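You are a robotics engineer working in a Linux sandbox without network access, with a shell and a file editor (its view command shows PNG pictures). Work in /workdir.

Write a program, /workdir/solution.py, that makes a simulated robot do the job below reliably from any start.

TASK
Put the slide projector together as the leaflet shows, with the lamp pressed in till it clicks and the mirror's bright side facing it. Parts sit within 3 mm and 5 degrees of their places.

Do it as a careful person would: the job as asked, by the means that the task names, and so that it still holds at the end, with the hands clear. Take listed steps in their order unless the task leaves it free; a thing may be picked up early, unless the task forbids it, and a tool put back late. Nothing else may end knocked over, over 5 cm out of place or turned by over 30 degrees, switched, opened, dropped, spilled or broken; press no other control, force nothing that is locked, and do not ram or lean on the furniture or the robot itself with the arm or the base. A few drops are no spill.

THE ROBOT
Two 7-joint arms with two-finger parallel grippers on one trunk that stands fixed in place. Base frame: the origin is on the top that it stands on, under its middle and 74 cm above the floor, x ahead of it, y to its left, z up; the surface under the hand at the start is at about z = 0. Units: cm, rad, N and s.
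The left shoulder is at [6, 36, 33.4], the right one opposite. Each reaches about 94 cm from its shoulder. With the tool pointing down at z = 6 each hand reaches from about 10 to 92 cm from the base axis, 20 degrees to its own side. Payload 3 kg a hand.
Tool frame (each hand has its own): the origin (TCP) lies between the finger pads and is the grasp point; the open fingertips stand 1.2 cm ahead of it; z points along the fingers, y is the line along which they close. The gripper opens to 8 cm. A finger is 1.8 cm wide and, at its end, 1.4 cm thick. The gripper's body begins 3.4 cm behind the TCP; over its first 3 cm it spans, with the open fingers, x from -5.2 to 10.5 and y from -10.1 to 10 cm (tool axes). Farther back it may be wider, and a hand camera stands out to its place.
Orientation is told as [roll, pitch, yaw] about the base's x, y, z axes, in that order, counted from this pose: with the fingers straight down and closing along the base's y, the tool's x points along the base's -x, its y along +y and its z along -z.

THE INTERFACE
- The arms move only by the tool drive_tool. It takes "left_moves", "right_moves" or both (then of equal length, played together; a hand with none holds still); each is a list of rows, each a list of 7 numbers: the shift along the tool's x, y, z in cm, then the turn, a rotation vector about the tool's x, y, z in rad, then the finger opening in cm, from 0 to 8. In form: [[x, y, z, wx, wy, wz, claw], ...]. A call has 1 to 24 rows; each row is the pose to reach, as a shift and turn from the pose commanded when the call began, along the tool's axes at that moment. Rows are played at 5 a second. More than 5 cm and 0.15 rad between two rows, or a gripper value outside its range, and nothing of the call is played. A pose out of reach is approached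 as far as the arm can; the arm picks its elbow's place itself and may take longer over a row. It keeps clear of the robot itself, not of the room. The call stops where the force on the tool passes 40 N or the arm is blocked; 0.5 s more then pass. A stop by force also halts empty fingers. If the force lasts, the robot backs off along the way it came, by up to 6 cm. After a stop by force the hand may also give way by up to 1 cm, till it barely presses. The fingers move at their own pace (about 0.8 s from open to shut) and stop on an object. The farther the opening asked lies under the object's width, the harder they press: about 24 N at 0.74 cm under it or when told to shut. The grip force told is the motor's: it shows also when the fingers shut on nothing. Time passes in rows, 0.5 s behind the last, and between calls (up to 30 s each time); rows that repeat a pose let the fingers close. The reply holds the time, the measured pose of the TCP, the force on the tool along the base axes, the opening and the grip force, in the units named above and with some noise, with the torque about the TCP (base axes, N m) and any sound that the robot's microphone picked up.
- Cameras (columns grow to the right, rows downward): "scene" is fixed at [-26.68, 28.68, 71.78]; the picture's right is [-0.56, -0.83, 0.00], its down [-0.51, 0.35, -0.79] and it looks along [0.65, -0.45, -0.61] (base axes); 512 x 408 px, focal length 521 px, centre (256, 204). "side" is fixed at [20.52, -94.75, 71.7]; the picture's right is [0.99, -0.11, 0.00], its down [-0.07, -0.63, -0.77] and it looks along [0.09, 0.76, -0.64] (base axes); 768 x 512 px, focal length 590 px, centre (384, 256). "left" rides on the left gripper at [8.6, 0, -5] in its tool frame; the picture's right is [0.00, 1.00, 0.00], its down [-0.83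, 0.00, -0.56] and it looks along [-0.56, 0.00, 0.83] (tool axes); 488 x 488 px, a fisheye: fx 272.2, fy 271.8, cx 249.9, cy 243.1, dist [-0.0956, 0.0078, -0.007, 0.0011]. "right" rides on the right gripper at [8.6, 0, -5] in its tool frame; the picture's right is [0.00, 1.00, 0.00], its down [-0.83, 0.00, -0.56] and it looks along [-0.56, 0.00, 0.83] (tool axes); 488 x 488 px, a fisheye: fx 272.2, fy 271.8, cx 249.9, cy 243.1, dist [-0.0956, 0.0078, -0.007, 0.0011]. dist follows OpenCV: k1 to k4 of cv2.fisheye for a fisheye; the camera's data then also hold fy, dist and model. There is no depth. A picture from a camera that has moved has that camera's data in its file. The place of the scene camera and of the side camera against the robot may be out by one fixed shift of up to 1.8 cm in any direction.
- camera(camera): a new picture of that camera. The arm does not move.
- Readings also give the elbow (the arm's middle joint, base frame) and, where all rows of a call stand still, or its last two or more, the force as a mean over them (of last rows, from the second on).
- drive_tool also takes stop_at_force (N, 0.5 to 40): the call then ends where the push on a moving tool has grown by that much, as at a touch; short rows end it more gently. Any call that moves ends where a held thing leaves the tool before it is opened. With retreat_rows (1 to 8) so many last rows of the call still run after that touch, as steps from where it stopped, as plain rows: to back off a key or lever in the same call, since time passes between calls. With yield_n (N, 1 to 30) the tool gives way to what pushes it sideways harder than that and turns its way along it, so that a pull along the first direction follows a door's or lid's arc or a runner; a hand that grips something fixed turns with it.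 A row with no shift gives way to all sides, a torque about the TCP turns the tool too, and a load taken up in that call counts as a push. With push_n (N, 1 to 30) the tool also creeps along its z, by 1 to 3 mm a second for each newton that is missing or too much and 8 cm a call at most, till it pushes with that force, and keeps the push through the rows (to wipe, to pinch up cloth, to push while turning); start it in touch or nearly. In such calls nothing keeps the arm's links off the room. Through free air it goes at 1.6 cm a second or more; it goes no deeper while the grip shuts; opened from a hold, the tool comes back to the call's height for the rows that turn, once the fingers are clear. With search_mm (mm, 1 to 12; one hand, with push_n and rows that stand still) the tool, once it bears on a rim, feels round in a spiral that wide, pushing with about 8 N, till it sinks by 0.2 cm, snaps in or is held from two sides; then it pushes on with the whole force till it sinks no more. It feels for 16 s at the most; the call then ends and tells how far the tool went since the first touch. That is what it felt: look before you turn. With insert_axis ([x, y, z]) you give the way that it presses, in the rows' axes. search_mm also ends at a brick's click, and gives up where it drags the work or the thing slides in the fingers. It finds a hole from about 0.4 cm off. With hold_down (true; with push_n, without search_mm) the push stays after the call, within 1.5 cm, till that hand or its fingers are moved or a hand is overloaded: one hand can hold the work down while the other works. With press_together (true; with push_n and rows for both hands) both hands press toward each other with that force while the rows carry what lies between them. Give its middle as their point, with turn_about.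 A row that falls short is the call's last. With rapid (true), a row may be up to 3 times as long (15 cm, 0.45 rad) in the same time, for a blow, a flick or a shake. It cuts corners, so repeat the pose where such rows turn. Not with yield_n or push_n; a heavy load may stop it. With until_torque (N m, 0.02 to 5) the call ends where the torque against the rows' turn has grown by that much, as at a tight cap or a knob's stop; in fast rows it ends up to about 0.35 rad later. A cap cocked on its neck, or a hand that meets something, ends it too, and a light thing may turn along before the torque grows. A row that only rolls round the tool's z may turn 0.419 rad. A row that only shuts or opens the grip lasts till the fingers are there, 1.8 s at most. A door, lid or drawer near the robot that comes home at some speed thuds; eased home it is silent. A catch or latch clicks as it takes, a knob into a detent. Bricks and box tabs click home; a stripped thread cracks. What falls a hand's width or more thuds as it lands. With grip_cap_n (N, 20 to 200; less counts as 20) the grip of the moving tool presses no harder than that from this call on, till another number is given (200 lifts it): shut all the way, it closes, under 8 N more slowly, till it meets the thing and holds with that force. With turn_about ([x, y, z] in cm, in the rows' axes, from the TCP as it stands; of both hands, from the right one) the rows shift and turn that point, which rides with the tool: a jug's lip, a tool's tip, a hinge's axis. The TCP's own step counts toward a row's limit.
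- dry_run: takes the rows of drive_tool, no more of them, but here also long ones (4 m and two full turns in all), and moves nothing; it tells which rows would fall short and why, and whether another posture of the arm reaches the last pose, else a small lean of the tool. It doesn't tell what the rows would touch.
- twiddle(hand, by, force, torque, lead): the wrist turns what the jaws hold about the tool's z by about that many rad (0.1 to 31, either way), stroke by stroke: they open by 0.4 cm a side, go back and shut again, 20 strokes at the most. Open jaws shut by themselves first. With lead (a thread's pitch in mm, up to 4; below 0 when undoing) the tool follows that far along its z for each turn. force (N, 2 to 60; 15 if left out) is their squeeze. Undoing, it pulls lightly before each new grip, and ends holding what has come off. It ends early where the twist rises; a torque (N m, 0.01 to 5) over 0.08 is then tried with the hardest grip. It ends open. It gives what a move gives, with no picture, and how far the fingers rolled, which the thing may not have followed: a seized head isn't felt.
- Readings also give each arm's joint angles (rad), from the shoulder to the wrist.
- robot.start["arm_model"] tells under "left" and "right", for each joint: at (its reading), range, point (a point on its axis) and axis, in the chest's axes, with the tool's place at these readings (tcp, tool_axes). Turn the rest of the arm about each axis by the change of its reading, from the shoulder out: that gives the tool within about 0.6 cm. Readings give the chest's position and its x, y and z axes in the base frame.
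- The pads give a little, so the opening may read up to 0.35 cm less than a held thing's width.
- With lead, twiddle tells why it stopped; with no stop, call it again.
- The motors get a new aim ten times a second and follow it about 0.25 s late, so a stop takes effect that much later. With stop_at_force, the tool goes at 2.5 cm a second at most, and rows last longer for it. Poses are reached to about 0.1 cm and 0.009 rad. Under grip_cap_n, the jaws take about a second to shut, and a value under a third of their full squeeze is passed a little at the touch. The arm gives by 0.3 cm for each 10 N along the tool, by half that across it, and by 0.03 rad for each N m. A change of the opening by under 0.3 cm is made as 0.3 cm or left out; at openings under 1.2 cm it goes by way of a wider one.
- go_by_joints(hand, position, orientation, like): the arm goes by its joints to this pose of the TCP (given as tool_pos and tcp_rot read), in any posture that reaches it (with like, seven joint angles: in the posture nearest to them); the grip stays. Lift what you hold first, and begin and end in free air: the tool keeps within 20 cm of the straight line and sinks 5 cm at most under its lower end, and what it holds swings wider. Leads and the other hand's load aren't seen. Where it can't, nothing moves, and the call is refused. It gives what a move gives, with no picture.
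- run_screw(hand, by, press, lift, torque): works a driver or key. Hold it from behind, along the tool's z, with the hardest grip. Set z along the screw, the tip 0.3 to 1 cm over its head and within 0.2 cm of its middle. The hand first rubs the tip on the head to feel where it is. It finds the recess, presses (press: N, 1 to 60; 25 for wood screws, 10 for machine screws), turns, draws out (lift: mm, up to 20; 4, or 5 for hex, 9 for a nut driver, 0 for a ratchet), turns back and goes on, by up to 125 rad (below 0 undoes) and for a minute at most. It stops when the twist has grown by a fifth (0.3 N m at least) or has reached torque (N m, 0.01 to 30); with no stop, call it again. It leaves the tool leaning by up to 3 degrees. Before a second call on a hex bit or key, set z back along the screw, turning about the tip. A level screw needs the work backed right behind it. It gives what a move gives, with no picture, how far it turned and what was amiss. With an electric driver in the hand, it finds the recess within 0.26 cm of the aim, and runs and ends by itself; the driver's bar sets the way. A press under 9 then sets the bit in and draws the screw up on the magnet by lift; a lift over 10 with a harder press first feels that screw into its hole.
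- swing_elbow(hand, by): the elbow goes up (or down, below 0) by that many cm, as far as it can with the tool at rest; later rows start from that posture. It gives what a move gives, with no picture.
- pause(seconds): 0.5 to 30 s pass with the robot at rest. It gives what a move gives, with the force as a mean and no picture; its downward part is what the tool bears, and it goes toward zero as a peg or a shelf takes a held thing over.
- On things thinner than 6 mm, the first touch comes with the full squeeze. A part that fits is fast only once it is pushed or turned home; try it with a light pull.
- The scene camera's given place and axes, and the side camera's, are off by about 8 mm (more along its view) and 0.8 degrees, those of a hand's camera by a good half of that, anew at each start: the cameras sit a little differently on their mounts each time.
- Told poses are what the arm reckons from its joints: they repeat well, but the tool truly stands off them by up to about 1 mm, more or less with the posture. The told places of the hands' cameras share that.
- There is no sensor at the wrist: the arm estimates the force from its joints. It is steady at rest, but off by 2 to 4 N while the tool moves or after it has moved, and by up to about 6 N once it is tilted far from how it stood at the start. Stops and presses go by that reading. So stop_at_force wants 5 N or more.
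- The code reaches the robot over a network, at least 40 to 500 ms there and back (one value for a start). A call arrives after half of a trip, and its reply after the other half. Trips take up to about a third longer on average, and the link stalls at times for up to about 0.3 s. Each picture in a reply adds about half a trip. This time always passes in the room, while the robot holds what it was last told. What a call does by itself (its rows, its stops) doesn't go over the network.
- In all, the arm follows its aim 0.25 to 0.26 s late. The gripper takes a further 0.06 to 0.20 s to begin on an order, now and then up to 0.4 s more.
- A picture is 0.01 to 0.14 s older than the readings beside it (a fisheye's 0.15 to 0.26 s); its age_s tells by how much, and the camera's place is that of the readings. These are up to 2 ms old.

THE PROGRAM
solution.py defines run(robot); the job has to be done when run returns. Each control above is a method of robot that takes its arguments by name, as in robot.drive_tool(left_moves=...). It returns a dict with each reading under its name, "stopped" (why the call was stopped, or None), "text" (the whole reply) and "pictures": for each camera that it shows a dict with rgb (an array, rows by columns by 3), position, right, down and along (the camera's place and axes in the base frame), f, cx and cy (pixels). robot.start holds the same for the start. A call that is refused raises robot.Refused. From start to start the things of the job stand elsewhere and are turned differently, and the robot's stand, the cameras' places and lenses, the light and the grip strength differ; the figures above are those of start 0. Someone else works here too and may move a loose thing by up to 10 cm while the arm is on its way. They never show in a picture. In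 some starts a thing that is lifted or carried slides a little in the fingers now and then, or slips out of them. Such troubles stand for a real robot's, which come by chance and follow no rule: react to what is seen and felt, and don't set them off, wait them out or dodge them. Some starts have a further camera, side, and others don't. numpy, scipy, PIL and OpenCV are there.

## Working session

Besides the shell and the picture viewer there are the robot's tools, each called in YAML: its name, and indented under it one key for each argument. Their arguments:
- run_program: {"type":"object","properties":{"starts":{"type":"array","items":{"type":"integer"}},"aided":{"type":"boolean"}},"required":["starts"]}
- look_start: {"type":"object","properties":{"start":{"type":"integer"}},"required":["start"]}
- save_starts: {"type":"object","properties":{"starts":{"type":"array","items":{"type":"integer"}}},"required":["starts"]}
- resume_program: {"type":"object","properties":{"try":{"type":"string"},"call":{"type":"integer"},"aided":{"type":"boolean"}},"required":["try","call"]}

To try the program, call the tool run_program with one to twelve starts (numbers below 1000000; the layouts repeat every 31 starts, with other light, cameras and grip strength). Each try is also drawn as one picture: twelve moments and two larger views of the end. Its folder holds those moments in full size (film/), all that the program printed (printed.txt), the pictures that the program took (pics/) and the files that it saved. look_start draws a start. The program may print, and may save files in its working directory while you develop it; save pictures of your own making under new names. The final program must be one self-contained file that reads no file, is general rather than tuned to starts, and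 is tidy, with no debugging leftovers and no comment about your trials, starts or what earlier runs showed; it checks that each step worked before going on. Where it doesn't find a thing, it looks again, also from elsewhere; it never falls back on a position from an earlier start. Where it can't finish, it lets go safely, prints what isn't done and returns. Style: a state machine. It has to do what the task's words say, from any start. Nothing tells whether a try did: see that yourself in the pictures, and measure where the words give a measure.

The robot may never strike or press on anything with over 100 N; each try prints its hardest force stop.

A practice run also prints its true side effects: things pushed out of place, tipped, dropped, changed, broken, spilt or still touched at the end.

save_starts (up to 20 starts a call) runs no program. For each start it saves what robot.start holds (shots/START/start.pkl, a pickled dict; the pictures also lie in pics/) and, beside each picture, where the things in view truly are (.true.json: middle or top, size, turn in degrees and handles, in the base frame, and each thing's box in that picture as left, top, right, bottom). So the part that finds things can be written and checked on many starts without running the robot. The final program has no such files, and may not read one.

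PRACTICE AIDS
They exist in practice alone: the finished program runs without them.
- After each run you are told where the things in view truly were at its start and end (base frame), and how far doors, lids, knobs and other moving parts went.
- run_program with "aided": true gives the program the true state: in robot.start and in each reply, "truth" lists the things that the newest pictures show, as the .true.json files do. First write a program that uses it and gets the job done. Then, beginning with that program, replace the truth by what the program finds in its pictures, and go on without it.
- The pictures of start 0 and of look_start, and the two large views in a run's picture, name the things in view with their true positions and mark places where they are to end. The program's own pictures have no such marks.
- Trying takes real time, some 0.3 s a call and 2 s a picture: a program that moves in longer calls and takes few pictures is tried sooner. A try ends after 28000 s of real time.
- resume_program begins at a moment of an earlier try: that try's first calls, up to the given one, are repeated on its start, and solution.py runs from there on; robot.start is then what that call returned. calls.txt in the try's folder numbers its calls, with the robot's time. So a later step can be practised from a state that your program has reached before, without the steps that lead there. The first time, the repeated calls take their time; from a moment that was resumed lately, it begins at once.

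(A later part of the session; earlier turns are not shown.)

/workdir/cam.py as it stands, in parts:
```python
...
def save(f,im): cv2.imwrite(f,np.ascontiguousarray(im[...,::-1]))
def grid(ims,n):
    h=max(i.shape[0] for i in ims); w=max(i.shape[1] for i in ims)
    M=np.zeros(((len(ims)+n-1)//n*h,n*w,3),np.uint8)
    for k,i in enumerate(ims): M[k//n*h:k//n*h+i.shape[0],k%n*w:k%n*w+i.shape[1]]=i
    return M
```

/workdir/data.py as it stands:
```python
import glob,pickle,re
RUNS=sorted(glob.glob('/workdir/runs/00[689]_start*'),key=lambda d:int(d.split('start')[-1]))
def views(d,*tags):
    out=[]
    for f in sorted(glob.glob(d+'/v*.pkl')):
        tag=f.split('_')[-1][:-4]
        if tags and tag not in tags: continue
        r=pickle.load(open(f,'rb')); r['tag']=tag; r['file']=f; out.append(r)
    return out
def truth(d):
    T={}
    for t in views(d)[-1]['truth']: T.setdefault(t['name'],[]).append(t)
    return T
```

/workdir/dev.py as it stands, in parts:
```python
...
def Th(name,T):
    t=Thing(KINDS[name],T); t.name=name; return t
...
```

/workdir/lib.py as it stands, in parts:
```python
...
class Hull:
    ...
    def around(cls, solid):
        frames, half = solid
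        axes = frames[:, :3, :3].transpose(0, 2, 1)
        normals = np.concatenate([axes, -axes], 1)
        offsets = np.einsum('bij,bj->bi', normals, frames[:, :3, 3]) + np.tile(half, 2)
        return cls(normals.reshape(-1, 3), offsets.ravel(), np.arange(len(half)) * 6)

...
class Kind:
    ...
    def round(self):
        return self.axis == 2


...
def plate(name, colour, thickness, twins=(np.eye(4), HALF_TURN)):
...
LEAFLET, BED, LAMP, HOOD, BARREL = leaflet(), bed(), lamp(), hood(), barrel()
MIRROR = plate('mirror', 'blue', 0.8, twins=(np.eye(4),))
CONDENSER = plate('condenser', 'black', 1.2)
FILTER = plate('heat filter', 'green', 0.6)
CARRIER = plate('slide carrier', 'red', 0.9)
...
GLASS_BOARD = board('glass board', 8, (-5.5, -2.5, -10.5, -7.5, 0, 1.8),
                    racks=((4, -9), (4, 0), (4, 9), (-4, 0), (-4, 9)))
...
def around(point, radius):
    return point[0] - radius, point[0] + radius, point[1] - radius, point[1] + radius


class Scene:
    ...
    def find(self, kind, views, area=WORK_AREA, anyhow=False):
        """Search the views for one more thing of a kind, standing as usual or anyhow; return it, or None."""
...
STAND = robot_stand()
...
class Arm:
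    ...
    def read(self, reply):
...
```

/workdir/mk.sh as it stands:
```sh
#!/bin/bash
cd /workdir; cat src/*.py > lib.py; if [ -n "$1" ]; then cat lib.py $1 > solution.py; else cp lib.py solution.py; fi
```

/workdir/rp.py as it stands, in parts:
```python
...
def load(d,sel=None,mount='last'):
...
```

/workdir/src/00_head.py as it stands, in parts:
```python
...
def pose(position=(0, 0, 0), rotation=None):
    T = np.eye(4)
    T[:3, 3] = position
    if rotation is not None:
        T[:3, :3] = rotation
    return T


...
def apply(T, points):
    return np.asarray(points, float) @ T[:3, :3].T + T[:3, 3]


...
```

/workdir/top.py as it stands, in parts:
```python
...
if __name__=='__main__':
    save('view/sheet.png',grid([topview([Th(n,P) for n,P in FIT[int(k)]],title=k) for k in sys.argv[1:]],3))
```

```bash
s=sub(s,"self.way(arm, target, grasp, opening, self.kind.rise, (0,))","self.way(arm, target, grasp, opening, (0,))")
s=sub(s,"self.way(arm, at, grasp, opening, 8.0, (0, 0.5, 1))","self.way(arm, at, grasp, opening, (0, 0.5, 1))")
s=sub(s,'''        key = arm.side, id(grasp), id(targets)
        if key not in self.puts:''','''        key = arm.side, id(grasp), id(targets)
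        if targets and key not in self.puts:''')
s=sub(s,'''3), targets
        return self.puts[key][0]''','''3), grasp, targets
        return self.puts[key][0] if targets else None''')
a=s.index('    def relay(')
s=s[:a]+'''    def rests(self, spots):
        """Poses in which the part can be laid down on the spots."""
        poses = np.array([flat(*spot, yaw) @ rest for spot in spots for yaw in np.arange(8) * math.tau / 8
                          for rest in self.kind.rests[:1 if self.kind.round else None]])
        return poses[box_gaps(poses, self.kind.solid, self.obstacles) > 2]

    def stops(self, targets, spots):
        """The rests from which one move reaches a target, each with the cost of that move."""
        onward = [(self.move(rest, targets, patience=3), rest) for rest in self.rests(spots)]
        return [(move[0], rest) for move, rest in onward if move]

    def relay(self, T, targets, spots):
        """(cost, move) that lays the part down on a spot one or two moves from a target, or None."""
        for _ in range(2):
            targets = self.stops(targets, spots)
            best = targets and self.move(T, targets, rough=True)
            if best:
                return best[0], best[1]._replace(final=False)
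        return None
'''
s=s.replace("Move = collections.namedtuple('Move', 'arm grasp take put target final', defaults=[True])","Move = collections.namedtuple('Move', 'arm grasp take put target final', defaults=[True])")
open(p,'w').write(s)
EOF
cat > src/40_job.py <<'EOF'
# --------------------------------------------------------------------------
# The job: a state machine. Each state is a method that returns the next one.
# --------------------------------------------------------------------------

# Until the leaflet is found, the arms keep out of where it may stand.
ANY_LEAFLET = boxes((36, 80, -60, 20, 0, 28))
OVERVIEWS = {'left': ((33, 18, 0), (33, -6, 0)), 'right': ((33, -56, 0), (33, -30, 0))}
# Where a part that sits on a rim is tried next, in the bed's frame.
NUDGES = [(0, 0), (0.12, 0), (-0.12, 0), (0, 0.1), (0, -0.1), (0.25, 0), (-0.25, 0),
          (0.14, 0.16), (-0.14, -0.16), (0.14, -0.16), (-0.14, 0.16)]
TOUCH_FORCE = 8
PRESS_FORCE = 34
TROUBLES_PER_STEP = 15


class Job:

    def __init__(self, robot):
        self.arms = Arm(robot, 'left'), Arm(robot, 'right')
        self.arms[0].other, self.arms[1].other = self.arms[::-1]
        self.scene, self.views, self.bed = Scene(), [], None
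        self.fitted = [None] * len(STEPS)
        self.part, self.move, self.nudges = None, None, []
        self.clicked = False
        self.troubles = collections.Counter()
        self.shunned = collections.Counter()

    def run(self):
        state = self.survey
        while state:
            try:
                state = state()
            except Trouble as trouble:
                print(f'{self.kind.name if self.bed else "survey"}: {trouble}')
                self.troubles[self.step] += 1
                state = self.recover if self.troubles[self.step] <= TROUBLES_PER_STEP else self.give_up

    @property
    def step(self):
        """The first step of the leaflet that isn't done, else the last."""
        return next((k for k, part in enumerate(self.fitted) if not part), len(STEPS) - 1)

    @property
    def kind(self):
        return STEPS[self.step][0]

    # Helpers

    def travel(self, arm, posture, obstacles=None):
        """Park the other arm, then go to a posture."""
        if obstacles is None:
            obstacles = self.scene.obstacles(arm.held)
        if np.abs(arm.other.joints - PARKED[arm.other.side]).max() > 0.1:
            arm.other.travel(PARKED[arm.other.side], obstacles)
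        arm.travel(posture, obstacles)

    def look_at(self, point, distance, arms=None, dislike=lambda camera: 0, obstacles=None):
        """A view of a point by the arm that gets there most easily."""
        if obstacles is None:
            obstacles = self.scene.obstacles()
        options = [(arm.viewpoint(np.array(point, float), distance, joined([obstacles, ANY_PART]), dislike), arm)
                   for arm in arms or self.arms]
        options = [(*found, arm) for found, arm in options if found]
        if not options:
            raise Trouble('there is no place to look from')
        _, posture, arm = min(options, key=lambda option: option[0])
        self.travel(arm, posture, obstacles)
        self.views.append(arm.look())
        return self.views[-1]

    def afresh(self, camera):
        """Dislike of the places that the last views were taken from."""
        return sum(0.4 * max(0, 12 - gap(camera, view.pose)[0]) for view in self.views[-3:])

    def planner(self, part, *left_out):
        return Planner(self.arms, part.kind, self.scene.obstacles(part, *left_out), self.shunned)

    def places(self, part):
        """The part's poses in the projector, each with a cost."""
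        goal = next(goal for (kind, goal), done in zip(STEPS, self.fitted) if kind is part.kind and not done)
        return [(0, self.bed.pose @ goal @ twin) for twin in part.kind.twins]

    def spots(self, *left_out):
        return self.scene.clear_spots(self.scene.obstacles(*left_out), self.bed.pose)

    def plan(self, part, *left_out):
        """The best move for a part, to its place or else to a better spot; None if there is none."""
        planner, places = self.planner(part, *left_out), self.places(part)
        options = [planner.move(part.pose, places)]
        if not options[0] or options[0][0] > 8:
            relay = planner.relay(part.pose, places, self.spots(part))
            options.append(relay and (relay[0] + 3, relay[1]))
        return min(filter(None, options), key=lambda option: option[0], default=(0, None))[1]

    def sits_right(self, part, goal, view, slack=1.0):
        """Whether a view shows a part in its place; None where it doesn't show the part clearly."""
        matcher = Matcher(part.kind.shape, [view], self.scene.others(part))
        there = matcher.settle(goal, slack * np.array([0.06, 0.06, 0.04, 0.01, 0.01, 0.01]))
        near = matcher.best_near([goal, shift(z=1.5) @ goal], np.array([0.4, 0.4, 0.6, 0.08, 0.08, 0.05]))
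        T, merit = there if there[1] > 0.85 * near[1] else near
        if merit < 0.8 * LEAST_MERIT:
            return None
        distance, angle = misfit(part.kind, T, goal)
        right = distance < 0.3 * slack and angle < 0.087 * slack
        if part.kind is MIRROR and bright_side(T, view, self.scene.others(part)) < -0.2:
            T, right = T @ HALF_TURN, False
        part.pose = goal if right else squared(part.kind, T)
        return right

    def check_place(self, part, goal, view, slack=1.0):
        """Raise a trouble unless a part is seen in its place; a doubt is settled from other sides."""
        for _ in range(2):
            if self.sits_right(part, goal, view, slack):
                return
            view = self.look_at(goal[:3, 3], 18, dislike=self.afresh)
        right = self.sits_right(part, goal, view, slack)
        if not right:
            part.fitted, self.part = False, part
            self.fitted = [None if other is part else other for other in self.fitted]
            if right is None:
                self.scene.things.remove(part)
            raise Trouble('it does not sit in its place')

    # States: finding things

    def survey(self):
        """Look over the table with both hands, and find the leaflet and the bed."""
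        for arm in self.arms:
            arm.drive(shift(z=max(0, 37 - arm.tool[2, 3])) @ arm.aim, step=4.5)
        self.scene, self.views = Scene(), []
        for arm in self.arms:
            for point in OVERVIEWS[arm.side]:
                toward = lambda camera: 3 * np.linalg.norm(unit(camera[:3, 3] - point) - (0.3, 0, 0.95))
                self.look_at(point, 44 + 3 * (self.troubles[0] % 4), [arm], toward, ANY_LEAFLET)
        if not (self.scene.find(LEAFLET, self.views) and self.scene.find(BED, self.views)):
            raise Trouble('the leaflet or the bed is not in sight')
        return self.calibrate

    def calibrate(self):
        """Look at the bed from several sides: that tells how it stands and how each camera sits."""
        (leaflet, bed), overviews = self.scene.things, list(self.views)
        near = {arm: [] for arm in self.arms[::-1]}
        for arm, views in near.items():
            alike = lambda camera: sum(4 * max(0, 1.4 - gap(camera, view.pose)[1]) ** 2 for view in views)
            while len(views) < 3:
                views.append(self.look_at(bed.pose[:3, 3] + 3 * EZ, 22, [arm], alike))

        def fit(arm, T):
            arm.mount, spread = np.eye(4), [1, 1, 0.01, 0.001, 0.001, 0.1]
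            T, _ = refine(BED.shape, T, near[arm], [leaflet], spread, reaches=(14, 10, 6, 4), calibrate=True)
            views = [view for view in self.views if view.arm is arm]
            return refine(BED.shape, T, views, [leaflet], spread, reaches=(4, 2.5, 1.5, 1.5), calibrate=True)

        start = max(bed.pose, bed.pose @ HALF_TURN, key=lambda T: sum(fit(arm, T)[1] for arm in self.arms))
        poses, qualities = zip(*(fit(arm, start) for arm in self.arms))
        if min(qualities) < 0.3 or gap(*poses)[0] > 0.6:
            raise Trouble('the bed does not fit the pictures')
        bed.pose = between(*poses, 0.5)
        leaflet.pose, _ = refine(LEAFLET.shape, leaflet.pose, overviews, [bed], [1, 1, 0.1, 0.005, 0.005, 0.05])
        self.bed, self.views = bed, overviews
        return self.take_stock

    def take_stock(self):
        """Find the parts and their boards in the overviews."""
        find = lambda kind, area=WORK_AREA: self.scene.find(kind, self.views, area)
        find(HOOD)
        plates = [plate for plate in map(find, (MIRROR, FILTER, CARRIER, CONDENSER, CONDENSER)) if plate]
        if plates:
            find(GLASS_BOARD, around(np.median([plate.pose[:3, 3] for plate in plates], axis=0), 9))
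        for kind in (HOOD_BOARD, BARREL, LAMP):
            find(kind)
        return self.choose

    def seek(self):
        """Look for the missing part: first where it was last, then all over the table."""
        points = [self.part.pose[:3, 3] * (1, 1, 0)] * 2 if self.part and self.part.kind is self.kind else []
        points += [self.bed.pose[:3, 3] + (x, y, 0) for y in (25, 0, -25, 45, -45) for x in (10, -8)]
        for count, point in enumerate(points, 1):
            view = self.look_at(point, 28, dislike=self.afresh)
            self.scene.update(view)
            if self.scene.loose(self.kind) or self.scene.find(self.kind, self.views[-min(count, 2):],
                                                              around(point, 24), anyhow=True):
                return self.choose
        raise Trouble('it is nowhere to be seen')

    # States: planning

    def choose(self):
        """Take up the next step of the leaflet, and plan the move for its part."""
        parts = self.scene.loose(self.kind)
        if not parts:
            return self.seek
        for self.part in parts:
            self.move = self.plan(self.part)
            if self.move:
                return self.approach
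        return self.make_room

    def make_room(self):
        """No grasp reaches the part: set a neighbour aside, or else have a closer look."""
        neighbours = [thing for thing in self.scene.loose() if 0 < gap(thing.pose, self.part.pose)[0] < 18]
        for neighbour in sorted(neighbours, key=lambda thing: gap(thing.pose, self.part.pose)[0]):
            if self.plan(self.part, neighbour):
                relay = self.planner(neighbour).relay(neighbour.pose, self.places(neighbour), self.spots())
                if relay:
                    self.part, self.move = neighbour, relay[1]
                    return self.approach
        self.scene.update(self.look_at(self.part.pose[:3, 3], 18, dislike=self.afresh), self.part)
        raise Trouble('no grasp reaches it')

    def replan(self):
        """The part has shifted in the fingers: plan its way down for the grip as it is now."""
        arm, planner, places = self.move.arm, self.planner(self.part), self.places(self.part)
        grasp = Grasp(inv(arm.grip), arm.width, 0, self.move.grasp.rough)
        put = self.move.final and planner.put(arm, grasp, places)
        final = bool(put)
        put = (put or planner.put(arm, grasp, planner.stops(places, self.spots(self.part)))
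               or planner.put(arm, grasp, [(0, rest) for rest in planner.rests(self.spots(self.part))]))
        if not put:
            return self.set_down
        self.move = Move(arm, grasp, None, *put[1], final)
        return self.carry

    # States: moving a part

    def approach(self):
        """Go above the part and look whether the plan still holds."""
        arm, take, before = self.move.arm, self.move.take, self.part.pose
        self.travel(arm, take.posture)
        arm.set_jaws(take.opening)
        self.scene.update(arm.look(), self.part)
        if self.part not in self.scene.things:
            raise Trouble('it is no longer where it was')
        distance, angle = gap(before, self.part.pose)
        take = take.moved_to(self.part.pose @ inv(before) @ take.poses[-1])
        if distance > 1.5 or angle > 0.3 or not self.planner(self.part).still_clear(take):
            raise Trouble('it lies otherwise than planned for')
        if not arm.can_drive(take.poses):
            self.shunned[arm.side, id(self.move.grasp)] += 5
            raise Trouble('the arm does not reach that grasp')
        self.move = self.move._replace(take=take)
        return self.grasp

    def grasp(self):
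        """Go down, shut the jaws, check the width and lift."""
        arm, grasp, (hover, above, contact) = self.move.arm, self.move.grasp, self.move.take.poses
        self.shunned[arm.side, id(grasp)] += 1
        arm.drive(hover)
        down = all(arm.drive(T, step=step, stop_at_force=TOUCH_FORCE) for T, step in ((above, 0.5), (contact, 0.25)))
        if not down and gap(arm.tool, contact)[0] > 0.5:
            arm.drive(hover, step=1)
            raise Trouble('the hand met something on its way down')
        arm.set_jaws(0)
        least = min(grasp.width, 0.6 * self.part.kind.girth) if grasp.rough else grasp.width
        if not least - 0.4 < arm.width < grasp.width + 0.6:
            arm.set_jaws(self.move.take.opening)
            arm.drive(above, step=1)
            arm.drive(hover)
            raise Trouble('the jaws missed it')
        arm.held, arm.grip = self.part, inv(grasp.pose)
        self.shunned[arm.side, id(grasp)] -= 1
        if not (arm.drive(above, step=1) and arm.drive(hover, step=2)):
            raise Trouble('the lift was stopped')
        return self.check_grip

    def check_grip(self):
        """See how the part sits in the fingers, and go on with the plan if it still holds."""
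        arm, put = self.move.arm, self.move.put
        view = arm.look()
        if arm.width < 0.2:
            raise Trouble('it has slipped out of the fingers')
        if not self.scene.follow_held(view, self.move.grasp.rough):
            return self.set_down
        contact = self.move.target @ inv(arm.grip)
        distance, angle = gap(contact, put.poses[-1])
        if distance > 1 or angle > 0.2 or not self.planner(self.part).still_clear(put.moved_to(contact)):
            return self.replan
        if np.abs(arm.joints - put.posture).max() > 0.25:
            return self.carry
        if self.move.final:
            self.check_bed(view)
        self.nudges = list(NUDGES)
        return self.lower

    def check_bed(self, view):
        """Refine the bed's pose, and with it the target, from right above it."""
        before = self.bed.pose
        spread = [0.1, 0.1, 0.01, 0.001, 0.001, 0.002]
        T, quality = refine(BED.shape, before, [view], self.scene.others(self.bed), spread, reaches=(3, 2, 1.5))
        self.seen_bed = T, quality

    def carry(self):
        self.travel(self.move.arm, self.move.put.posture)
        return self.check_grip

    def lower(self):
        """Lower the part till it rests. Where that is too early, it has slid in the fingers or sits on a rim."""
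        arm, target = self.move.arm, self.move.target
        nudge = pose(self.bed.pose[:3, :2] @ self.nudges.pop(0))
        contact = nudge @ target @ inv(arm.grip)
        arm.drive(shift(z=arm.tool[2, 3] - contact[2, 3]) @ contact, step=0.5)
        arm.drive(shift(z=-0.6) @ contact, step=0.4, stop_at_force=TOUCH_FORCE)
        self.clicked = self.part.kind is LAMP and 'snap' in arm.heard
        seated = lambda: self.part.pose[2, 3] - target[2, 3] < (0.55 if self.part.kind is LAMP else 0.25)
        if arm.width < 0.2:
            raise Trouble('it has slipped out of the fingers')
        if not self.move.final or seated() or self.scene.follow_held(arm.look(), False) and seated():
            return self.release
        arm.drive(shift(z=0.8) @ arm.aim, step=0.4)
        if not self.nudges:
            raise Trouble('it does not go in')
        return self.lower

    def release(self):
        """Let go and draw the hand back."""
        arm, put = self.move.arm, self.move.put
        arm.held = None
        arm.set_jaws(put.opening)
        arm.drive(shift(z=put.poses[0][2, 3] - arm.tool[2, 3]) @ arm.aim, step=1.5)
        self.part.pose = squared(self.part.kind, self.move.target)
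        return self.inspect if self.move.final else self.choose

    def set_down(self):
        """The grip is of no use: lower the part onto the bare table, however it hangs, and let go."""
        arm = self.move.arm
        obstacles = self.scene.obstacles(self.part)
        tools = [pose((*spot[:2], SAFE_HEIGHT + 8)) @ spin @ pose(rotation=arm.tool[:3, :3])
                 for spot in self.spots(self.part) for spin in SPINS[::3]]
        postures = [arm.posture_for(T, obstacles, arm.joints, arm.solid()) for T in tools]
        if any(postures):
            self.travel(arm, min(filter(None, postures), key=lambda option: option[0])[1])
        arm.lay_down()
        self.scene.things.remove(self.part)
        raise Trouble('it hung badly and was laid down')

    # States: checking

    def inspect(self):
        """See that the part has stayed in its place."""
        goal = self.bed.pose @ STEPS[self.step][1]
        self.check_place(self.part, goal, self.move.arm.look(), 2.5 if self.kind is LAMP else 1)
        return self.press if self.kind is LAMP and not self.clicked else self.advance

    def press(self):
        """Press the lamp with the shut fingertips, harder and harder, till it clicks."""
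        planner, tip = self.planner(self.part), Grasp(frame((0, 0, 4.53), -EZ, EX), 0, 0)
        options = [(*put, arm) for arm in self.arms for put in [planner.put(arm, tip, self.places(self.part))] if put]
        if not options:
            raise Trouble('no hand gets at it to press')
        _, (way, _), arm = min(options, key=lambda option: option[0])
        hover, above, contact = way.poses
        self.travel(arm, way.posture)
        arm.set_jaws(0)
        arm.drive(above, step=1.5)
        unloaded, depth = arm.force[2], -0.8
        while not self.clicked and depth < 1.8 and arm.force[2] - unloaded < PRESS_FORCE:
            depth += 0.2
            free = arm.drive(shift(z=-depth) @ contact, step=0.5, rest=2)
            self.clicked = 'snap' in arm.heard
            if not free:
                break
        home = arm.tool[2, 3] - contact[2, 3] < 0.1
        arm.drive(above, step=1)
        arm.drive(hover)
        if not (self.clicked or home):
            raise Trouble('it did not click')
        return self.advance

    def advance(self):
        print(f'{self.kind.name}: fitted')
        self.part.fitted, self.fitted[self.step] = True, self.part
        return self.review if all(self.fitted) else self.choose

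    def review(self):
        """A last look at the parts that are in sight."""
        view = self.look_at(apply(self.bed.pose, (5, 0, 7)), 22)
        for part, (kind, goal) in zip(self.fitted, STEPS):
            if kind in (HOOD, CARRIER, BARREL):
                self.check_place(part, self.bed.pose @ goal, view)
        return self.finish

    # States: troubles and the end

    def recover(self):
        """After a trouble: lift the hands, then go on with a part that is still held or plan afresh."""
        if not self.bed:
            return self.survey
        for arm in self.arms:
            if arm.held:
                arm.set_jaws(0)
                if arm.width < 0.2:
                    self.scene.things.remove(arm.held)
                    arm.held = None
            arm.rise()
        return self.check_grip if any(arm.held for arm in self.arms) else self.choose

    def finish(self):
        self.park()
        print('The projector is assembled.')

    def give_up(self):
        """Lay down what is held, draw back and tell what is left."""
        with contextlib.suppress(Trouble):
            if any(arm.held for arm in self.arms):
                self.set_down()
        for arm in self.arms:
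            if arm.held:
                arm.lay_down()
        self.park()
        print('Not done:', ', '.join(kind.name for (kind, _), part in zip(STEPS, self.fitted) if not part))

    def park(self):
        for arm in self.arms:
            arm.rise()
        with contextlib.suppress(Trouble):
            self.travel(self.arms[0], PARKED['left'], None if self.bed else ANY_LEAFLET)


def run(robot):
    Job(robot).run()
EOF
python3 - <<'EOF'
def sub(s,a,b):
    assert s.count(a)==1,(s.count(a),a); return s.replace(a,b)
p='/workdir/src/30_arm.py'; s=open(p).read()
s=sub(s,'''class Stuck(Exception):
    """The job can't be finished."""


''','')
s=sub(s,'''    def look(self):''','''    def clearance(self):
        """The height of the lowest point of the hand and its load."""
        return box_gaps(self.tool[None], self.solid(), TABLE, far=100)[0]

    def rise(self):
        """Go straight up to the safe height."""
        if self.clearance() < SAFE_HEIGHT - 1:
            self.drive(shift(z=SAFE_HEIGHT - self.clearance()) @ self.aim, step=1)

    def lay_down(self):
        """Go straight down till the load or the hand touches, let go and rise again."""
        held, self.held = self.held, None
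        self.drive(shift(z=-self.clearance()) @ self.aim, step=0.5, stop_at_force=6)
        held.pose = self.tool @ self.grip
        self.set_jaws(min(8, self.width + 2))
        self.rise()

    def look(self):''')
open(p,'w').write(s)
p='/workdir/src/00_head.py'; s=open(p).read()
s=s.replace("import collections\n","import collections\nimport contextlib\n"); open(p,'w').write(s)
p='/workdir/dev.py'; s=open(p).read(); s=s.replace("Thing(KINDS[name],T,[])","Thing(KINDS[name],T)"); open(p,'w').write(s)
p='/workdir/rp.py'; s=open(p).read(); s=s.replace("Thing(BYNAME[k],P,[],ft)","Thing(BYNAME[k],P,ft)"); open(p,'w').write(s)
EOF
cat > tail.py <<'EOF'

# ---- development wrapper ----
import pickle, time, sys
np.set_printoptions(precision=2,suppress=True,linewidth=200)
LOG=open('log.txt','w'); NV=[0]; STATE=['']; JOB=[None]; TRUTH={}
def log(*a): print(*a,file=LOG,flush=True)
class Spy:
    def __init__(s,r): s.r=r; s.start=r.start; s.Refused=r.Refused; s.n=0
    def __getattr__(s,n):
        def f(**kw):
            s.n+=1
            try: rep=getattr(s.r,n)(**kw)
            except s.r.Refused as e: log('   REFUSED',n,str(e)[:200]); raise
            if 'truth' in rep: TRUTH['t']=rep['truth']
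            if n=='dry_run':
                if 'short' in rep['text']: log('   dry',rep['text'][:250])
            elif n!='camera':
                side=kw.get('hand') or ('left' if 'left_moves' in kw else 'right'); g=lambda k:np.array(rep[side+'_'+k])
                st=rep['stopped'] or ''; st='TOUCH' if 'as much as was asked' in st else ('STOP '+st[st.find('):')+2:][:90] if st else '')
                log('   #%d %s %s t%.0f'%(s.n,n[:5],side[0],rep['t']),g('tool_pos'),'F',g('wrist_force').round(0),'w',g('grip_width'),st,'HEARD '+str(rep['heard']) if rep.get('heard') else '')
            elif rep.get('heard'): log('   HEARD',rep['heard'])
            return rep
        return f
_View=View.__init__
def _view(self,arm,pic):
    _View(self,arm,pic); j=JOB[0]; self.n=NV[0]
    pickle.dump(dict(pic=pic,side=arm.side,tool=arm.tool,q=arm.joints,oq=arm.other.joints,width=arm.width,mount=arm.mount,truth=TRUTH.get('t'),step=j.step,
        things=[(t.kind.name,t.pose,t.fitted) for t in j.scene.things],held=arm.held and arm.held.kind.name,grip=arm.grip),open(f'v{NV[0]:03d}_{STATE[0]}.pkl','wb')); log('   view',NV[0]); NV[0]+=1
View.__init__=_view
FITS=[]
_best=Matcher.best_near
def _b(self,*a,**k):
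    r=_best(self,*a,**k); FITS.append('%.2f'%r[1]); return r
Matcher.best_near=_b
def _tilt(k,T): return '%.2f'%gap(squared(k,T),levelled(k,T))[1]
_fol=Scene.follow
def _f(self,part,view):
    FITS.clear(); T=part.pose; r=_fol(self,part,view); log('      follow',part.kind.name,r,*FITS,part.pose[:3,3],'tilt',_tilt(part.kind,part.pose),'moved %.2f %.2f'%misfit(part.kind,T,part.pose)); return r
Scene.follow=_f
_fh=Scene.follow_held
def _h(self,view,rough):
    FITS.clear(); g=view.arm.grip; r=_fh(self,view,rough); log('      held',r,*FITS,untwist(view.arm.grip@inv(g))); return r
Scene.follow_held=_h
_sr=Job.sits_right
def _r(self,part,goal,view,slack=1.0):
    FITS.clear(); m=Matcher(part.kind.shape,[view],self.scene.others(part)); T,q=m.settle(goal,slack*np.array([0.06,0.06,0.04,0.01,0.01,0.01]))
    r=_sr(self,part,goal,view,slack); log('      sits',part.kind.name,r,'%.2f'%q,*FITS,untwist(inv(goal)@T),'' if r else untwist(inv(goal)@part.pose)); return r
Job.sits_right=_r
_search=Matcher.search
def _se(self,kind,rests,area):
    t0=time.process_time(); T,m=_search(self,kind,rests,area); log('      search',kind.name,'%.2f'%m,T is not None and (T[:3,3],T[:3,kind.axis]),'%.0fs'%(time.process_time()-t0)); return T,m
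Matcher.search=_se
_bs=bright_side
def bright_side(*a):
    r=_bs(*a); log('      bright %.2f'%r); return r
def _wrap(name):
    f=getattr(Job,name)
    def g(self,*a):
        STATE[0]=name.replace('_',''); log(name,self.kind.name,'cpu %.0f'%time.process_time())
        try: r=f(self,*a)
        except Trouble as e: log('TROUBLE',e); raise
        if name in('choose','make_room','replan') and r.__name__ in('approach','carry'):
            m=self.move; log('   move',self.part.kind.name,m.arm.side,'final' if m.final else 'relay','w',m.grasp.width,'rough'*m.grasp.rough,m.grasp.pose[:3,3],m.grasp.pose[:3,2],*(('take',m.take.poses[-1][:3,3],m.take.poses[-1][:3,2],'%.1f'%m.take.opening) if m.take else ()),'put',m.put.poses[-1][:3,3],m.put.poses[-1][:3,2],m.put.opening)
        if name=='calibrate': log('   bed',self.bed.pose[:3,3],'%.4f'%heading(self.bed.pose[:,0]),[untwist(a.mount) for a in self.arms])
        if name=='check_bed': log('      bedfit %.2f'%self.seen_bed[1],untwist(inv(self.bed.pose)@self.seen_bed[0])*[1,1,1,10,10,10])
        if name=='lower': log('      above %.2f'%(self.part.pose[2,3]-self.move.target[2,3]))
        return r
    g.__name__=name; setattr(Job,name,g)
for _n in list(vars(Job))[list(vars(Job)).index('survey'):]:
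    if not _n.startswith('_') and _n!='park': _wrap(_n)
def run(robot):
    JOB[0]=Job(Spy(robot)); JOB[0].run()
EOF
cat > lg.sh <<'EOF'
#!/bin/bash
# lg.sh RUN [from-pattern] [lines]   (env G: drop pattern)
d=$(ls -d /workdir/runs/$1* | tail -1)
awk -v p="${2:-.}" 'f||$0~p{f=1;print}' $d/log.txt | grep -v "${G:-#[0-9]* \(go_by\|drive\).*w [0-9.]* *$}" | sed 's/  */ /g; s/array//g; s/\[ /[/g; s/ \]/]/g; s/-0\. /0 /g; s/0\. /0 /g; s/-*0\.\]/0]/g; s/ cpu [0-9]*$//' | cut -c1-${W:-200} | head -${3:-80}
EOF
./mk.sh tail.py; python3 -c "import lib"; cat p1.py; cat c6.py | head -30
```

```text
from dev import *
import sys
FIT=pickle.load(open('lay.pkl','rb'))
def spots_for(obs,bed,n=4):
    g=np.array([(x,y,0) for x in np.arange(16,58,2.) for y in np.arange(-70,36,2.)]); r=point_gaps(g+[0,0,1],joined([obs,STAND,FENCE]))
    sc=np.minimum(r,12)-.1*np.linalg.norm(g-bed[:3,3],axis=1); out=[]
    for k in range(n):
        i=np.argmax(sc); out.append(g[i]); sc[np.linalg.norm(g-g[i],axis=1)<14]=-99
    return out
def desc(m):
    g=m.grasp.pose; T=m.take.poses[-1]; P=m.put.poses[-1]
    return '%s w%.1f a%3.0f%s t%2.0f p%2.0f'%(m.arm.side[0],m.grasp.width,math.degrees(math.acos(-g[2,2])),'c' if g[2,0]>0.01 else 'b',math.degrees(math.acos(min(1,-T[2,2]))),math.degrees(math.acos(min(1,-P[2,2]))))
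if __name__=='__main__':
  for d in ['start%d'%n for n in eval(sys.argv[1])]:
    fr=FR(num(d)); A=[Arm(fr,k) for k in('left','right')]; A[0].other,A[1].other=A[1],A[0]
    TT=[Th(n,P) for n,P in FIT[num(d)]]; bed=[t for t in TT if t.kind is BED][0].pose; o=[]
    for kind,goal in STEPS:
        th=[t for t in TT if t.kind is kind and not t.fitted][0]; obs=joined(t.solid for t in TT if t is not th); t0=time.time()
        pl=Planner(A,kind,obs); tg=[(0,bed@goal@w) for w in kind.twins]; T=squared(kind,th.pose); m=pl.move(T,tg); s='%.1f %s'%(m[0],desc(m[1])) if m else 'none'
        if not m or m[0]>8:
            m2=pl.relay(T,tg,spots_for(obs,bed)); s+=' | relay '+('%.1f %s %s'%(m2[0],desc(m2[1]),m2[1].target[:2,3]) if m2 else 'NONE')
        if kind in(LAMP,HOOD,BARREL) or not m or m[0]>3: o.append('%s: %s (%.0fs)'%(kind.name[:6],s,time.time()-t0))
        th.pose=bed@goal; th.fitted=True
    print(num(d),';  '.join(o),flush=True)
from rp import *
FIT=pickle.load(open('fit.pkl','rb'))
def stock(vs,n,first=None):
    sc=Scene(); o=''
    def find(k,area=WORK_AREA):
        nonlocal o
        T,merit=Matcher(k.shape,vs,sc.things).search(k,k.rests[:1],area)
        if T is None: o+=f' {k.name}:NONE'; return
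        F=[P for m,P in FIT[n] if KINDS[m] is k]; o+=' %s %.2f'%(k.name[:2]+k.name[-1],merit)
        if F:
            P=min(F,key=lambda P:gap(P,T)[0]); c=T[:3,k.axis]@P[:3,k.axis]
            if k in(MIRROR,FILTER,CARRIER,CONDENSER): c=abs(c)
            e,a=gap(P,T)[0],math.degrees(math.acos(min(1,c))); o+=('(%.1f %.0f)'%(e,a) if e>.4 or a>5 else '')
        sc.things.append(Thing(k,T,vs)); return sc.things[-1]
    find(LEAFLET); find(BED)
    if first: first()
    find(HOOD); pl=[find(k) for k in(MIRROR,FILTER,CARRIER,CONDENSER,CONDENSER)]
    find(GLASS_BOARD,around(np.median([p.pose[:3,3] for p in pl if p],axis=0),9))
    for k in(HOOD_BOARD,BARREL,LAMP): find(k)
    return o
if __name__=='__main__':
  M=pickle.load(open('mounts.pkl','rb'))
  if sys.argv[1]=='1':
    A,V=load(rundir('012'),range(4),None)
    def cal():
        for k in A: A[k].mount=M[7][k]
    print(stock(V,7,cal),flush=True)
  for d in RUNS[int(sys.argv[1])::2]:
    A,V=session(d,False); t0=time.time()
    def cal():
```

```bash
cd /workdir && sed -i 's/search(k,k.rests\[:1\],area)/search(k,[shift(z=k.level)@k.rests[0]],area)/; s/Thing(k,T,vs)/Thing(k,T)/' c6.py && sed -i 's/Planner(A,kind,obs)/Planner(A,kind,obs,collections.Counter())/; s/spots_for(obs,bed))/Scene().clear_spots(obs,bed))/' p1.py && export OMP_NUM_THREADS=1 && (timeout 550 python3 c6.py 0 > o0.txt 2>&1 & timeout 550 python3 p1.py "range(0,31,2)" > o1.txt 2>&1; wait); cat o0.txt o1.txt
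```

```text
0  let 0.51(0.9 0) bed 0.48(0.5 0) hod 0.62 mir 0.49 her 0.58 slr 0.64 cor 0.50 cor 0.43 gld 0.55 hod 0.61 lel 0.58 lap 0.62 25s
2  let 0.47(0.5 1) bed 0.50(0.9 0) hod 0.57 mir 0.44 her 0.55 slr 0.64 cor 0.45 cor 0.39(31.0 83) gld 0.59 hod 0.66 lel 0.57 lap 0.56 24s
4  let 0.52 bed 0.42(0.5 180) hod 0.54 mir 0.53 her 0.62 slr 0.64 cor 0.53 cor 0.47 gld 0.55 hod 0.58 lel 0.60 lap 0.61 23s
6  let 0.57(0.6 0) bed 0.47(0.7 0) hod 0.56 mir 0.49 her 0.60 slr 0.63 cor 0.49 cor 0.43 gld 0.53 hod 0.62 lel 0.64 lap 0.57 23s
8  let 0.61 bed 0.49(0.5 0) hod 0.62 mir 0.53 her 0.61 slr 0.65 cor 0.52 cor 0.45 gld 0.55 hod 0.66 lel 0.59 lap 0.63 23s
10  let 0.58(0.4 0) bed 0.48 hod 0.63 mir 0.49 her 0.60 slr 0.66 cor 0.51 cor 0.42 gld 0.58 hod 0.66 lel 0.55 lap 0.62 24s
14  let 0.55(0.7 1) bed 0.49(0.5 0) hod 0.56 mir 0.44 her 0.55 slr 0.60 cor 0.44 cor 0.28(32.4 83) gld 0.55 hod 0.64 lel 0.60 lap 0.64 24s
17  let 0.53(0.4 1) bed 0.41(0.4 180) hod 0.54 mir 0.53 her 0.63 slr 0.67 cor 0.55 cor 0.48 gld 0.57 hod 0.66 lel 0.64 lap 0.70 24s
20  let 0.61(1.3 1) bed 0.48 hod 0.55 mir 0.49 her 0.59 slr 0.64 cor 0.48 cor 0.29(31.6 83) gld 0.57 hod 0.63 lel 0.62 lap 0.60 24s
0 lamp: none | relay 2.9 r w3.2 a101c t14 p12 [42. 28.] (6s);  heat f: 3.5 l w5.6 a 17c t17 p17 (1s);  hood: 6.7 r w7.0 a 32b t32 p32 (0s);  slide : 3.6 l w5.6 a 34c t34 p34 (0s);  lens b: 1.0 l w4.3 a 90c t16 p 0 (1s)
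2 lamp: none | relay 3.0 r w2.8 a118c t34 p29 [34. 23.] (5s);  hood: 3.7 r w7.0 a  0b t 1 p 0 (0s);  lens b: none | relay 2.2 l w4.5 a 68c t18 p23 [58.  7.] (6s)
4 lamp: none | relay NONE (8s);  hood: 1.8 l w7.0 a 17c t17 p17 (0s);  lens b: none | relay 3.0 r w4.5 a132c t35 p42 [58. 27.] (5s)
6 lamp: none | relay 1.7 r w2.5 a 86c t 1 p 4 [ 58. -51.] (4s);  hood: 1.4 l w7.0 a 17b t17 p17 (0s);  lens b: 2.4 r w4.3 a105c t18 p21 (1s)
8 lamp: none | relay 1.6 r w2.8 a 85b t 5 p 5 [ 58. -63.] (5s);  hood: 1.8 r w7.0 a 17b t17 p17 (0s);  lens b: 2.5 l w4.3 a105c t22 p21 (0s)
10 lamp: 0.7 l w2.5 a 45b t44 p45 (0s);  hood: 3.8 r w7.0 a  0b t 1 p 0 (0s);  lens b: none | relay 1.4 r w6.8 a 85b t11 p12 [58. 17.] (5s)
12 lamp: 2.4 r w2.5 a 68c t16 p68 (0s);  hood: 1.6 r w7.0 a  0b t 0 p 0 (0s);  lens b: 3.8 l w4.3 a 90b t15 p 0 (1s)
14 lamp: none | relay 3.3 r w6.8 a 90b t 3 p 3 [ 58. -66.] (7s);  hood: 1.9 l w7.0 a 32b t31 p32 (0s);  lens b: 7.9 r w4.3 a 45b t39 p47 (1s)
16 lamp: none | relay 2.2 l w2.8 a 71b t19 p19 [58. 27.] (5s);  hood: 1.4 r w7.0 a  0b t 0 p 0 (0s);  lens b: none | relay 1.4 l w6.8 a 90b t 6 p 6 [ 16. -15.] (5s)
18 lamp: none | relay 4.0 l w6.8 a 87b t12 p12 [58. 27.] (5s);  hood: 2.8 l w7.0 a 32b t32 p32 (0s);  lens b: none | relay 1.2 l w4.5 a 94b t 7 p 5 [ 16. -15.] (4s)
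20 lamp: 1.2 r w2.5 a 45b t43 p45 (1s);  hood: 3.9 r w7.0 a  0b t12 p 0 (0s);  lens b: 1.7 l w4.3 a105c t27 p21 (1s)
22 lamp: none | relay 1.3 l w2.8 a 93c t 3 p 3 [58. 18.] (6s);  hood: 3.2 r w7.0 a  0b t 0 p 0 (0s);  lens b: none | relay 5.6 r w5.5 a135c t48 p48 [58. 18.] (6s)
24 lamp: none | relay 3.5 r w6.8 a 89c t 1 p 1 [ 58. -59.] (7s);  hood: 1.8 r w7.0 a  0b t 0 p 0 (0s);  lens b: 3.5 r w4.3 a 45b t45 p47 (0s)
26 lamp: 1.3 r w2.5 a 55b t38 p55 (0s);  hood: 7.6 r w7.0 a  0b t 0 p 0 (0s);  lens b: 2.2 l w4.3 a105c t21 p21 (0s)
28 lamp: none | relay 2.7 r w6.8 a 90c t 6 p 6 [ 58. -59.] (6s);  hood: 1.8 r w7.0 a 17c t17 p17 (0s);  lens b: 5.3 r w4.3 a105c t21 p33 (1s)
30 lamp: none | relay NONE (8s);  hood: 3.3 r w7.0 a 17b t17 p17 (0s);  lens b: 3.9 l w4.3 a 90b t15 p 0 (1s)
```

```bash
cd /workdir && cat top.py | head -40; python3 - <<'EOF'
import sys; sys.path.insert(0,'/workdir')
from dev import *
FIT=pickle.load(open('lay.pkl','rb'))
ims=[]
for n in (4,30,6,8,16,22,24,28):
    TT=[Th(k,P) for k,P in FIT[n]]; L=[t for t in TT if t.kind is LAMP][0]; c=L.pose[:3,3]
    im=np.full((440,440,3),255,np.uint8)
    for solid,col in [(STAND,(120,120,120))]+[(t.solid,(255,0,0) if t is L else (0,0,0)) for t in TT]:
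        for F,h in zip(*solid):
            P=apply(F,np.array(list(itertools.product((-1,1),repeat=3)))*h)
            if P[:,2].min()>15: continue
            u=np.column_stack([220-(P[:,1]-c[1])*11,220-(P[:,0]-c[0])*11]).astype(np.int32); cv2.polylines(im,[cv2.convexHull(u)],True,col,1)
    cv2.putText(im,'%d %s'%(n,c.round(0)),(5,20),0,.6,(0,0,255),2); cv2.rectangle(im,(0,0),(439,439),(0,160,0)); ims.append(im)
save('view/sheet.png',grid(ims,4))
EOF
```

```text
from dev import *
import sys
FIT=pickle.load(open('fit.pkl','rb'))
def topview(TT,extra=(),S=5,title=''):
    im=np.full((84*S,125*S,3),255,np.uint8)
    P=lambda p:np.column_stack([(48-p[:,1])*S,(74-p[:,0])*S]).astype(np.int32)
    def draw(sol,col,w=1):
        for F,h in zip(*sol):
            c=apply(F,np.array(list(itertools.product((-1,1),repeat=3)))*h); c=c[c[:,2]<35]
            if len(c): cv2.polylines(im,[cv2.convexHull(P(c))],True,col,w,cv2.LINE_AA)
    draw(STAND,(120,120,120))
    for t in TT:
        col={'lamp':(255,140,0),'lens barrel':(0,0,0),'mirror':(0,0,255),'heat filter':(0,160,0),'slide carrier':(255,0,0)}.get(t.kind.name,(90,60,20))
        draw(t.solid,col)
        if t.kind.round: cv2.circle(im,tuple(P(apply(t.pose,[[0,0,3]]))[0]),3,(255,0,255),-1)
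    for s in extra: draw(s,(0,200,200))
    cv2.putText(im,title,(5,18),0,.6,(0,0,0),2)
    return im
if __name__=='__main__':
    save('view/sheet.png',grid([topview([Th(n,P) for n,P in FIT[int(k)]],title=k) for k in sys.argv[1:]],3))
```

View /workdir/view/sheet.png

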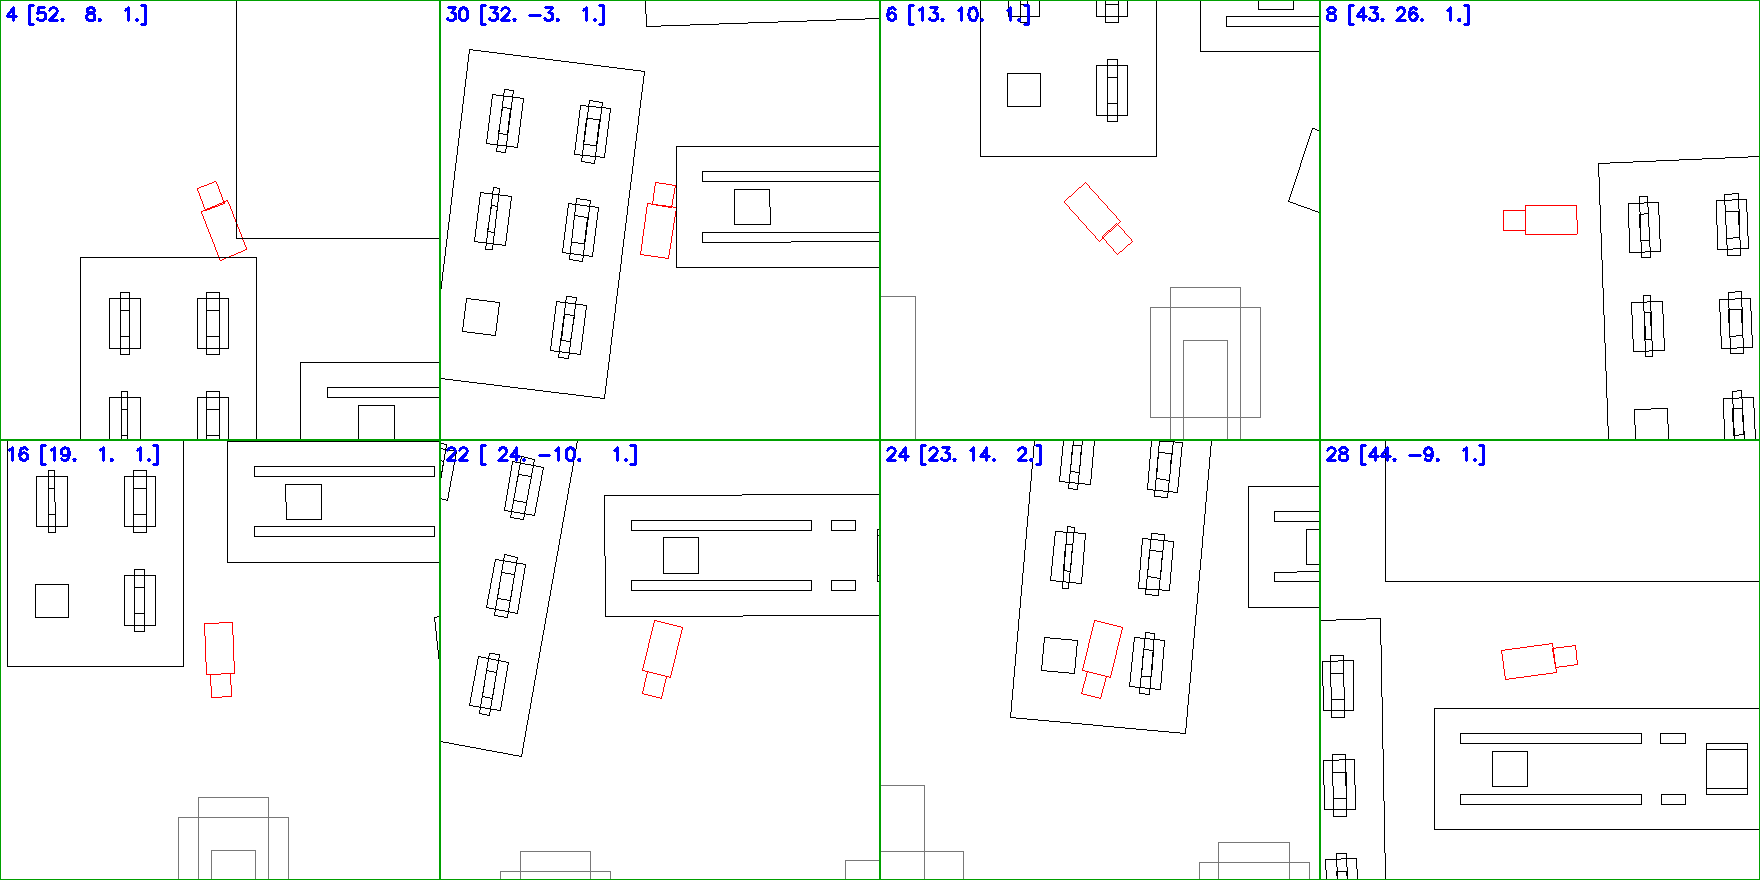

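```bash
cd /workdir && python3 - <<'EOF'
def sub(s,a,b):
    assert s.count(a)==1,(s.count(a),a); return s.replace(a,b)
p='/workdir/src/40_job.py'; s=open(p).read()
s=sub(s,'''        plates = [plate for plate in map(find, (MIRROR, FILTER, CARRIER, CONDENSER, CONDENSER)) if plate]
        if plates:
            find(GLASS_BOARD, around(np.median([plate.pose[:3, 3] for plate in plates], axis=0), 9))
''','''        plates = [plate.pose[:3, 3] for plate in map(find, (MIRROR, FILTER, CARRIER)) if plate]
        if plates:
            for kind, radius in ((CONDENSER, 15), (CONDENSER, 15), (GLASS_BOARD, 9)):
                find(kind, around(np.mean(plates, axis=0), radius))
''')
open(p,'w').write(s)
EOF
./mk.sh tail.py
```

```text
(no output)
```

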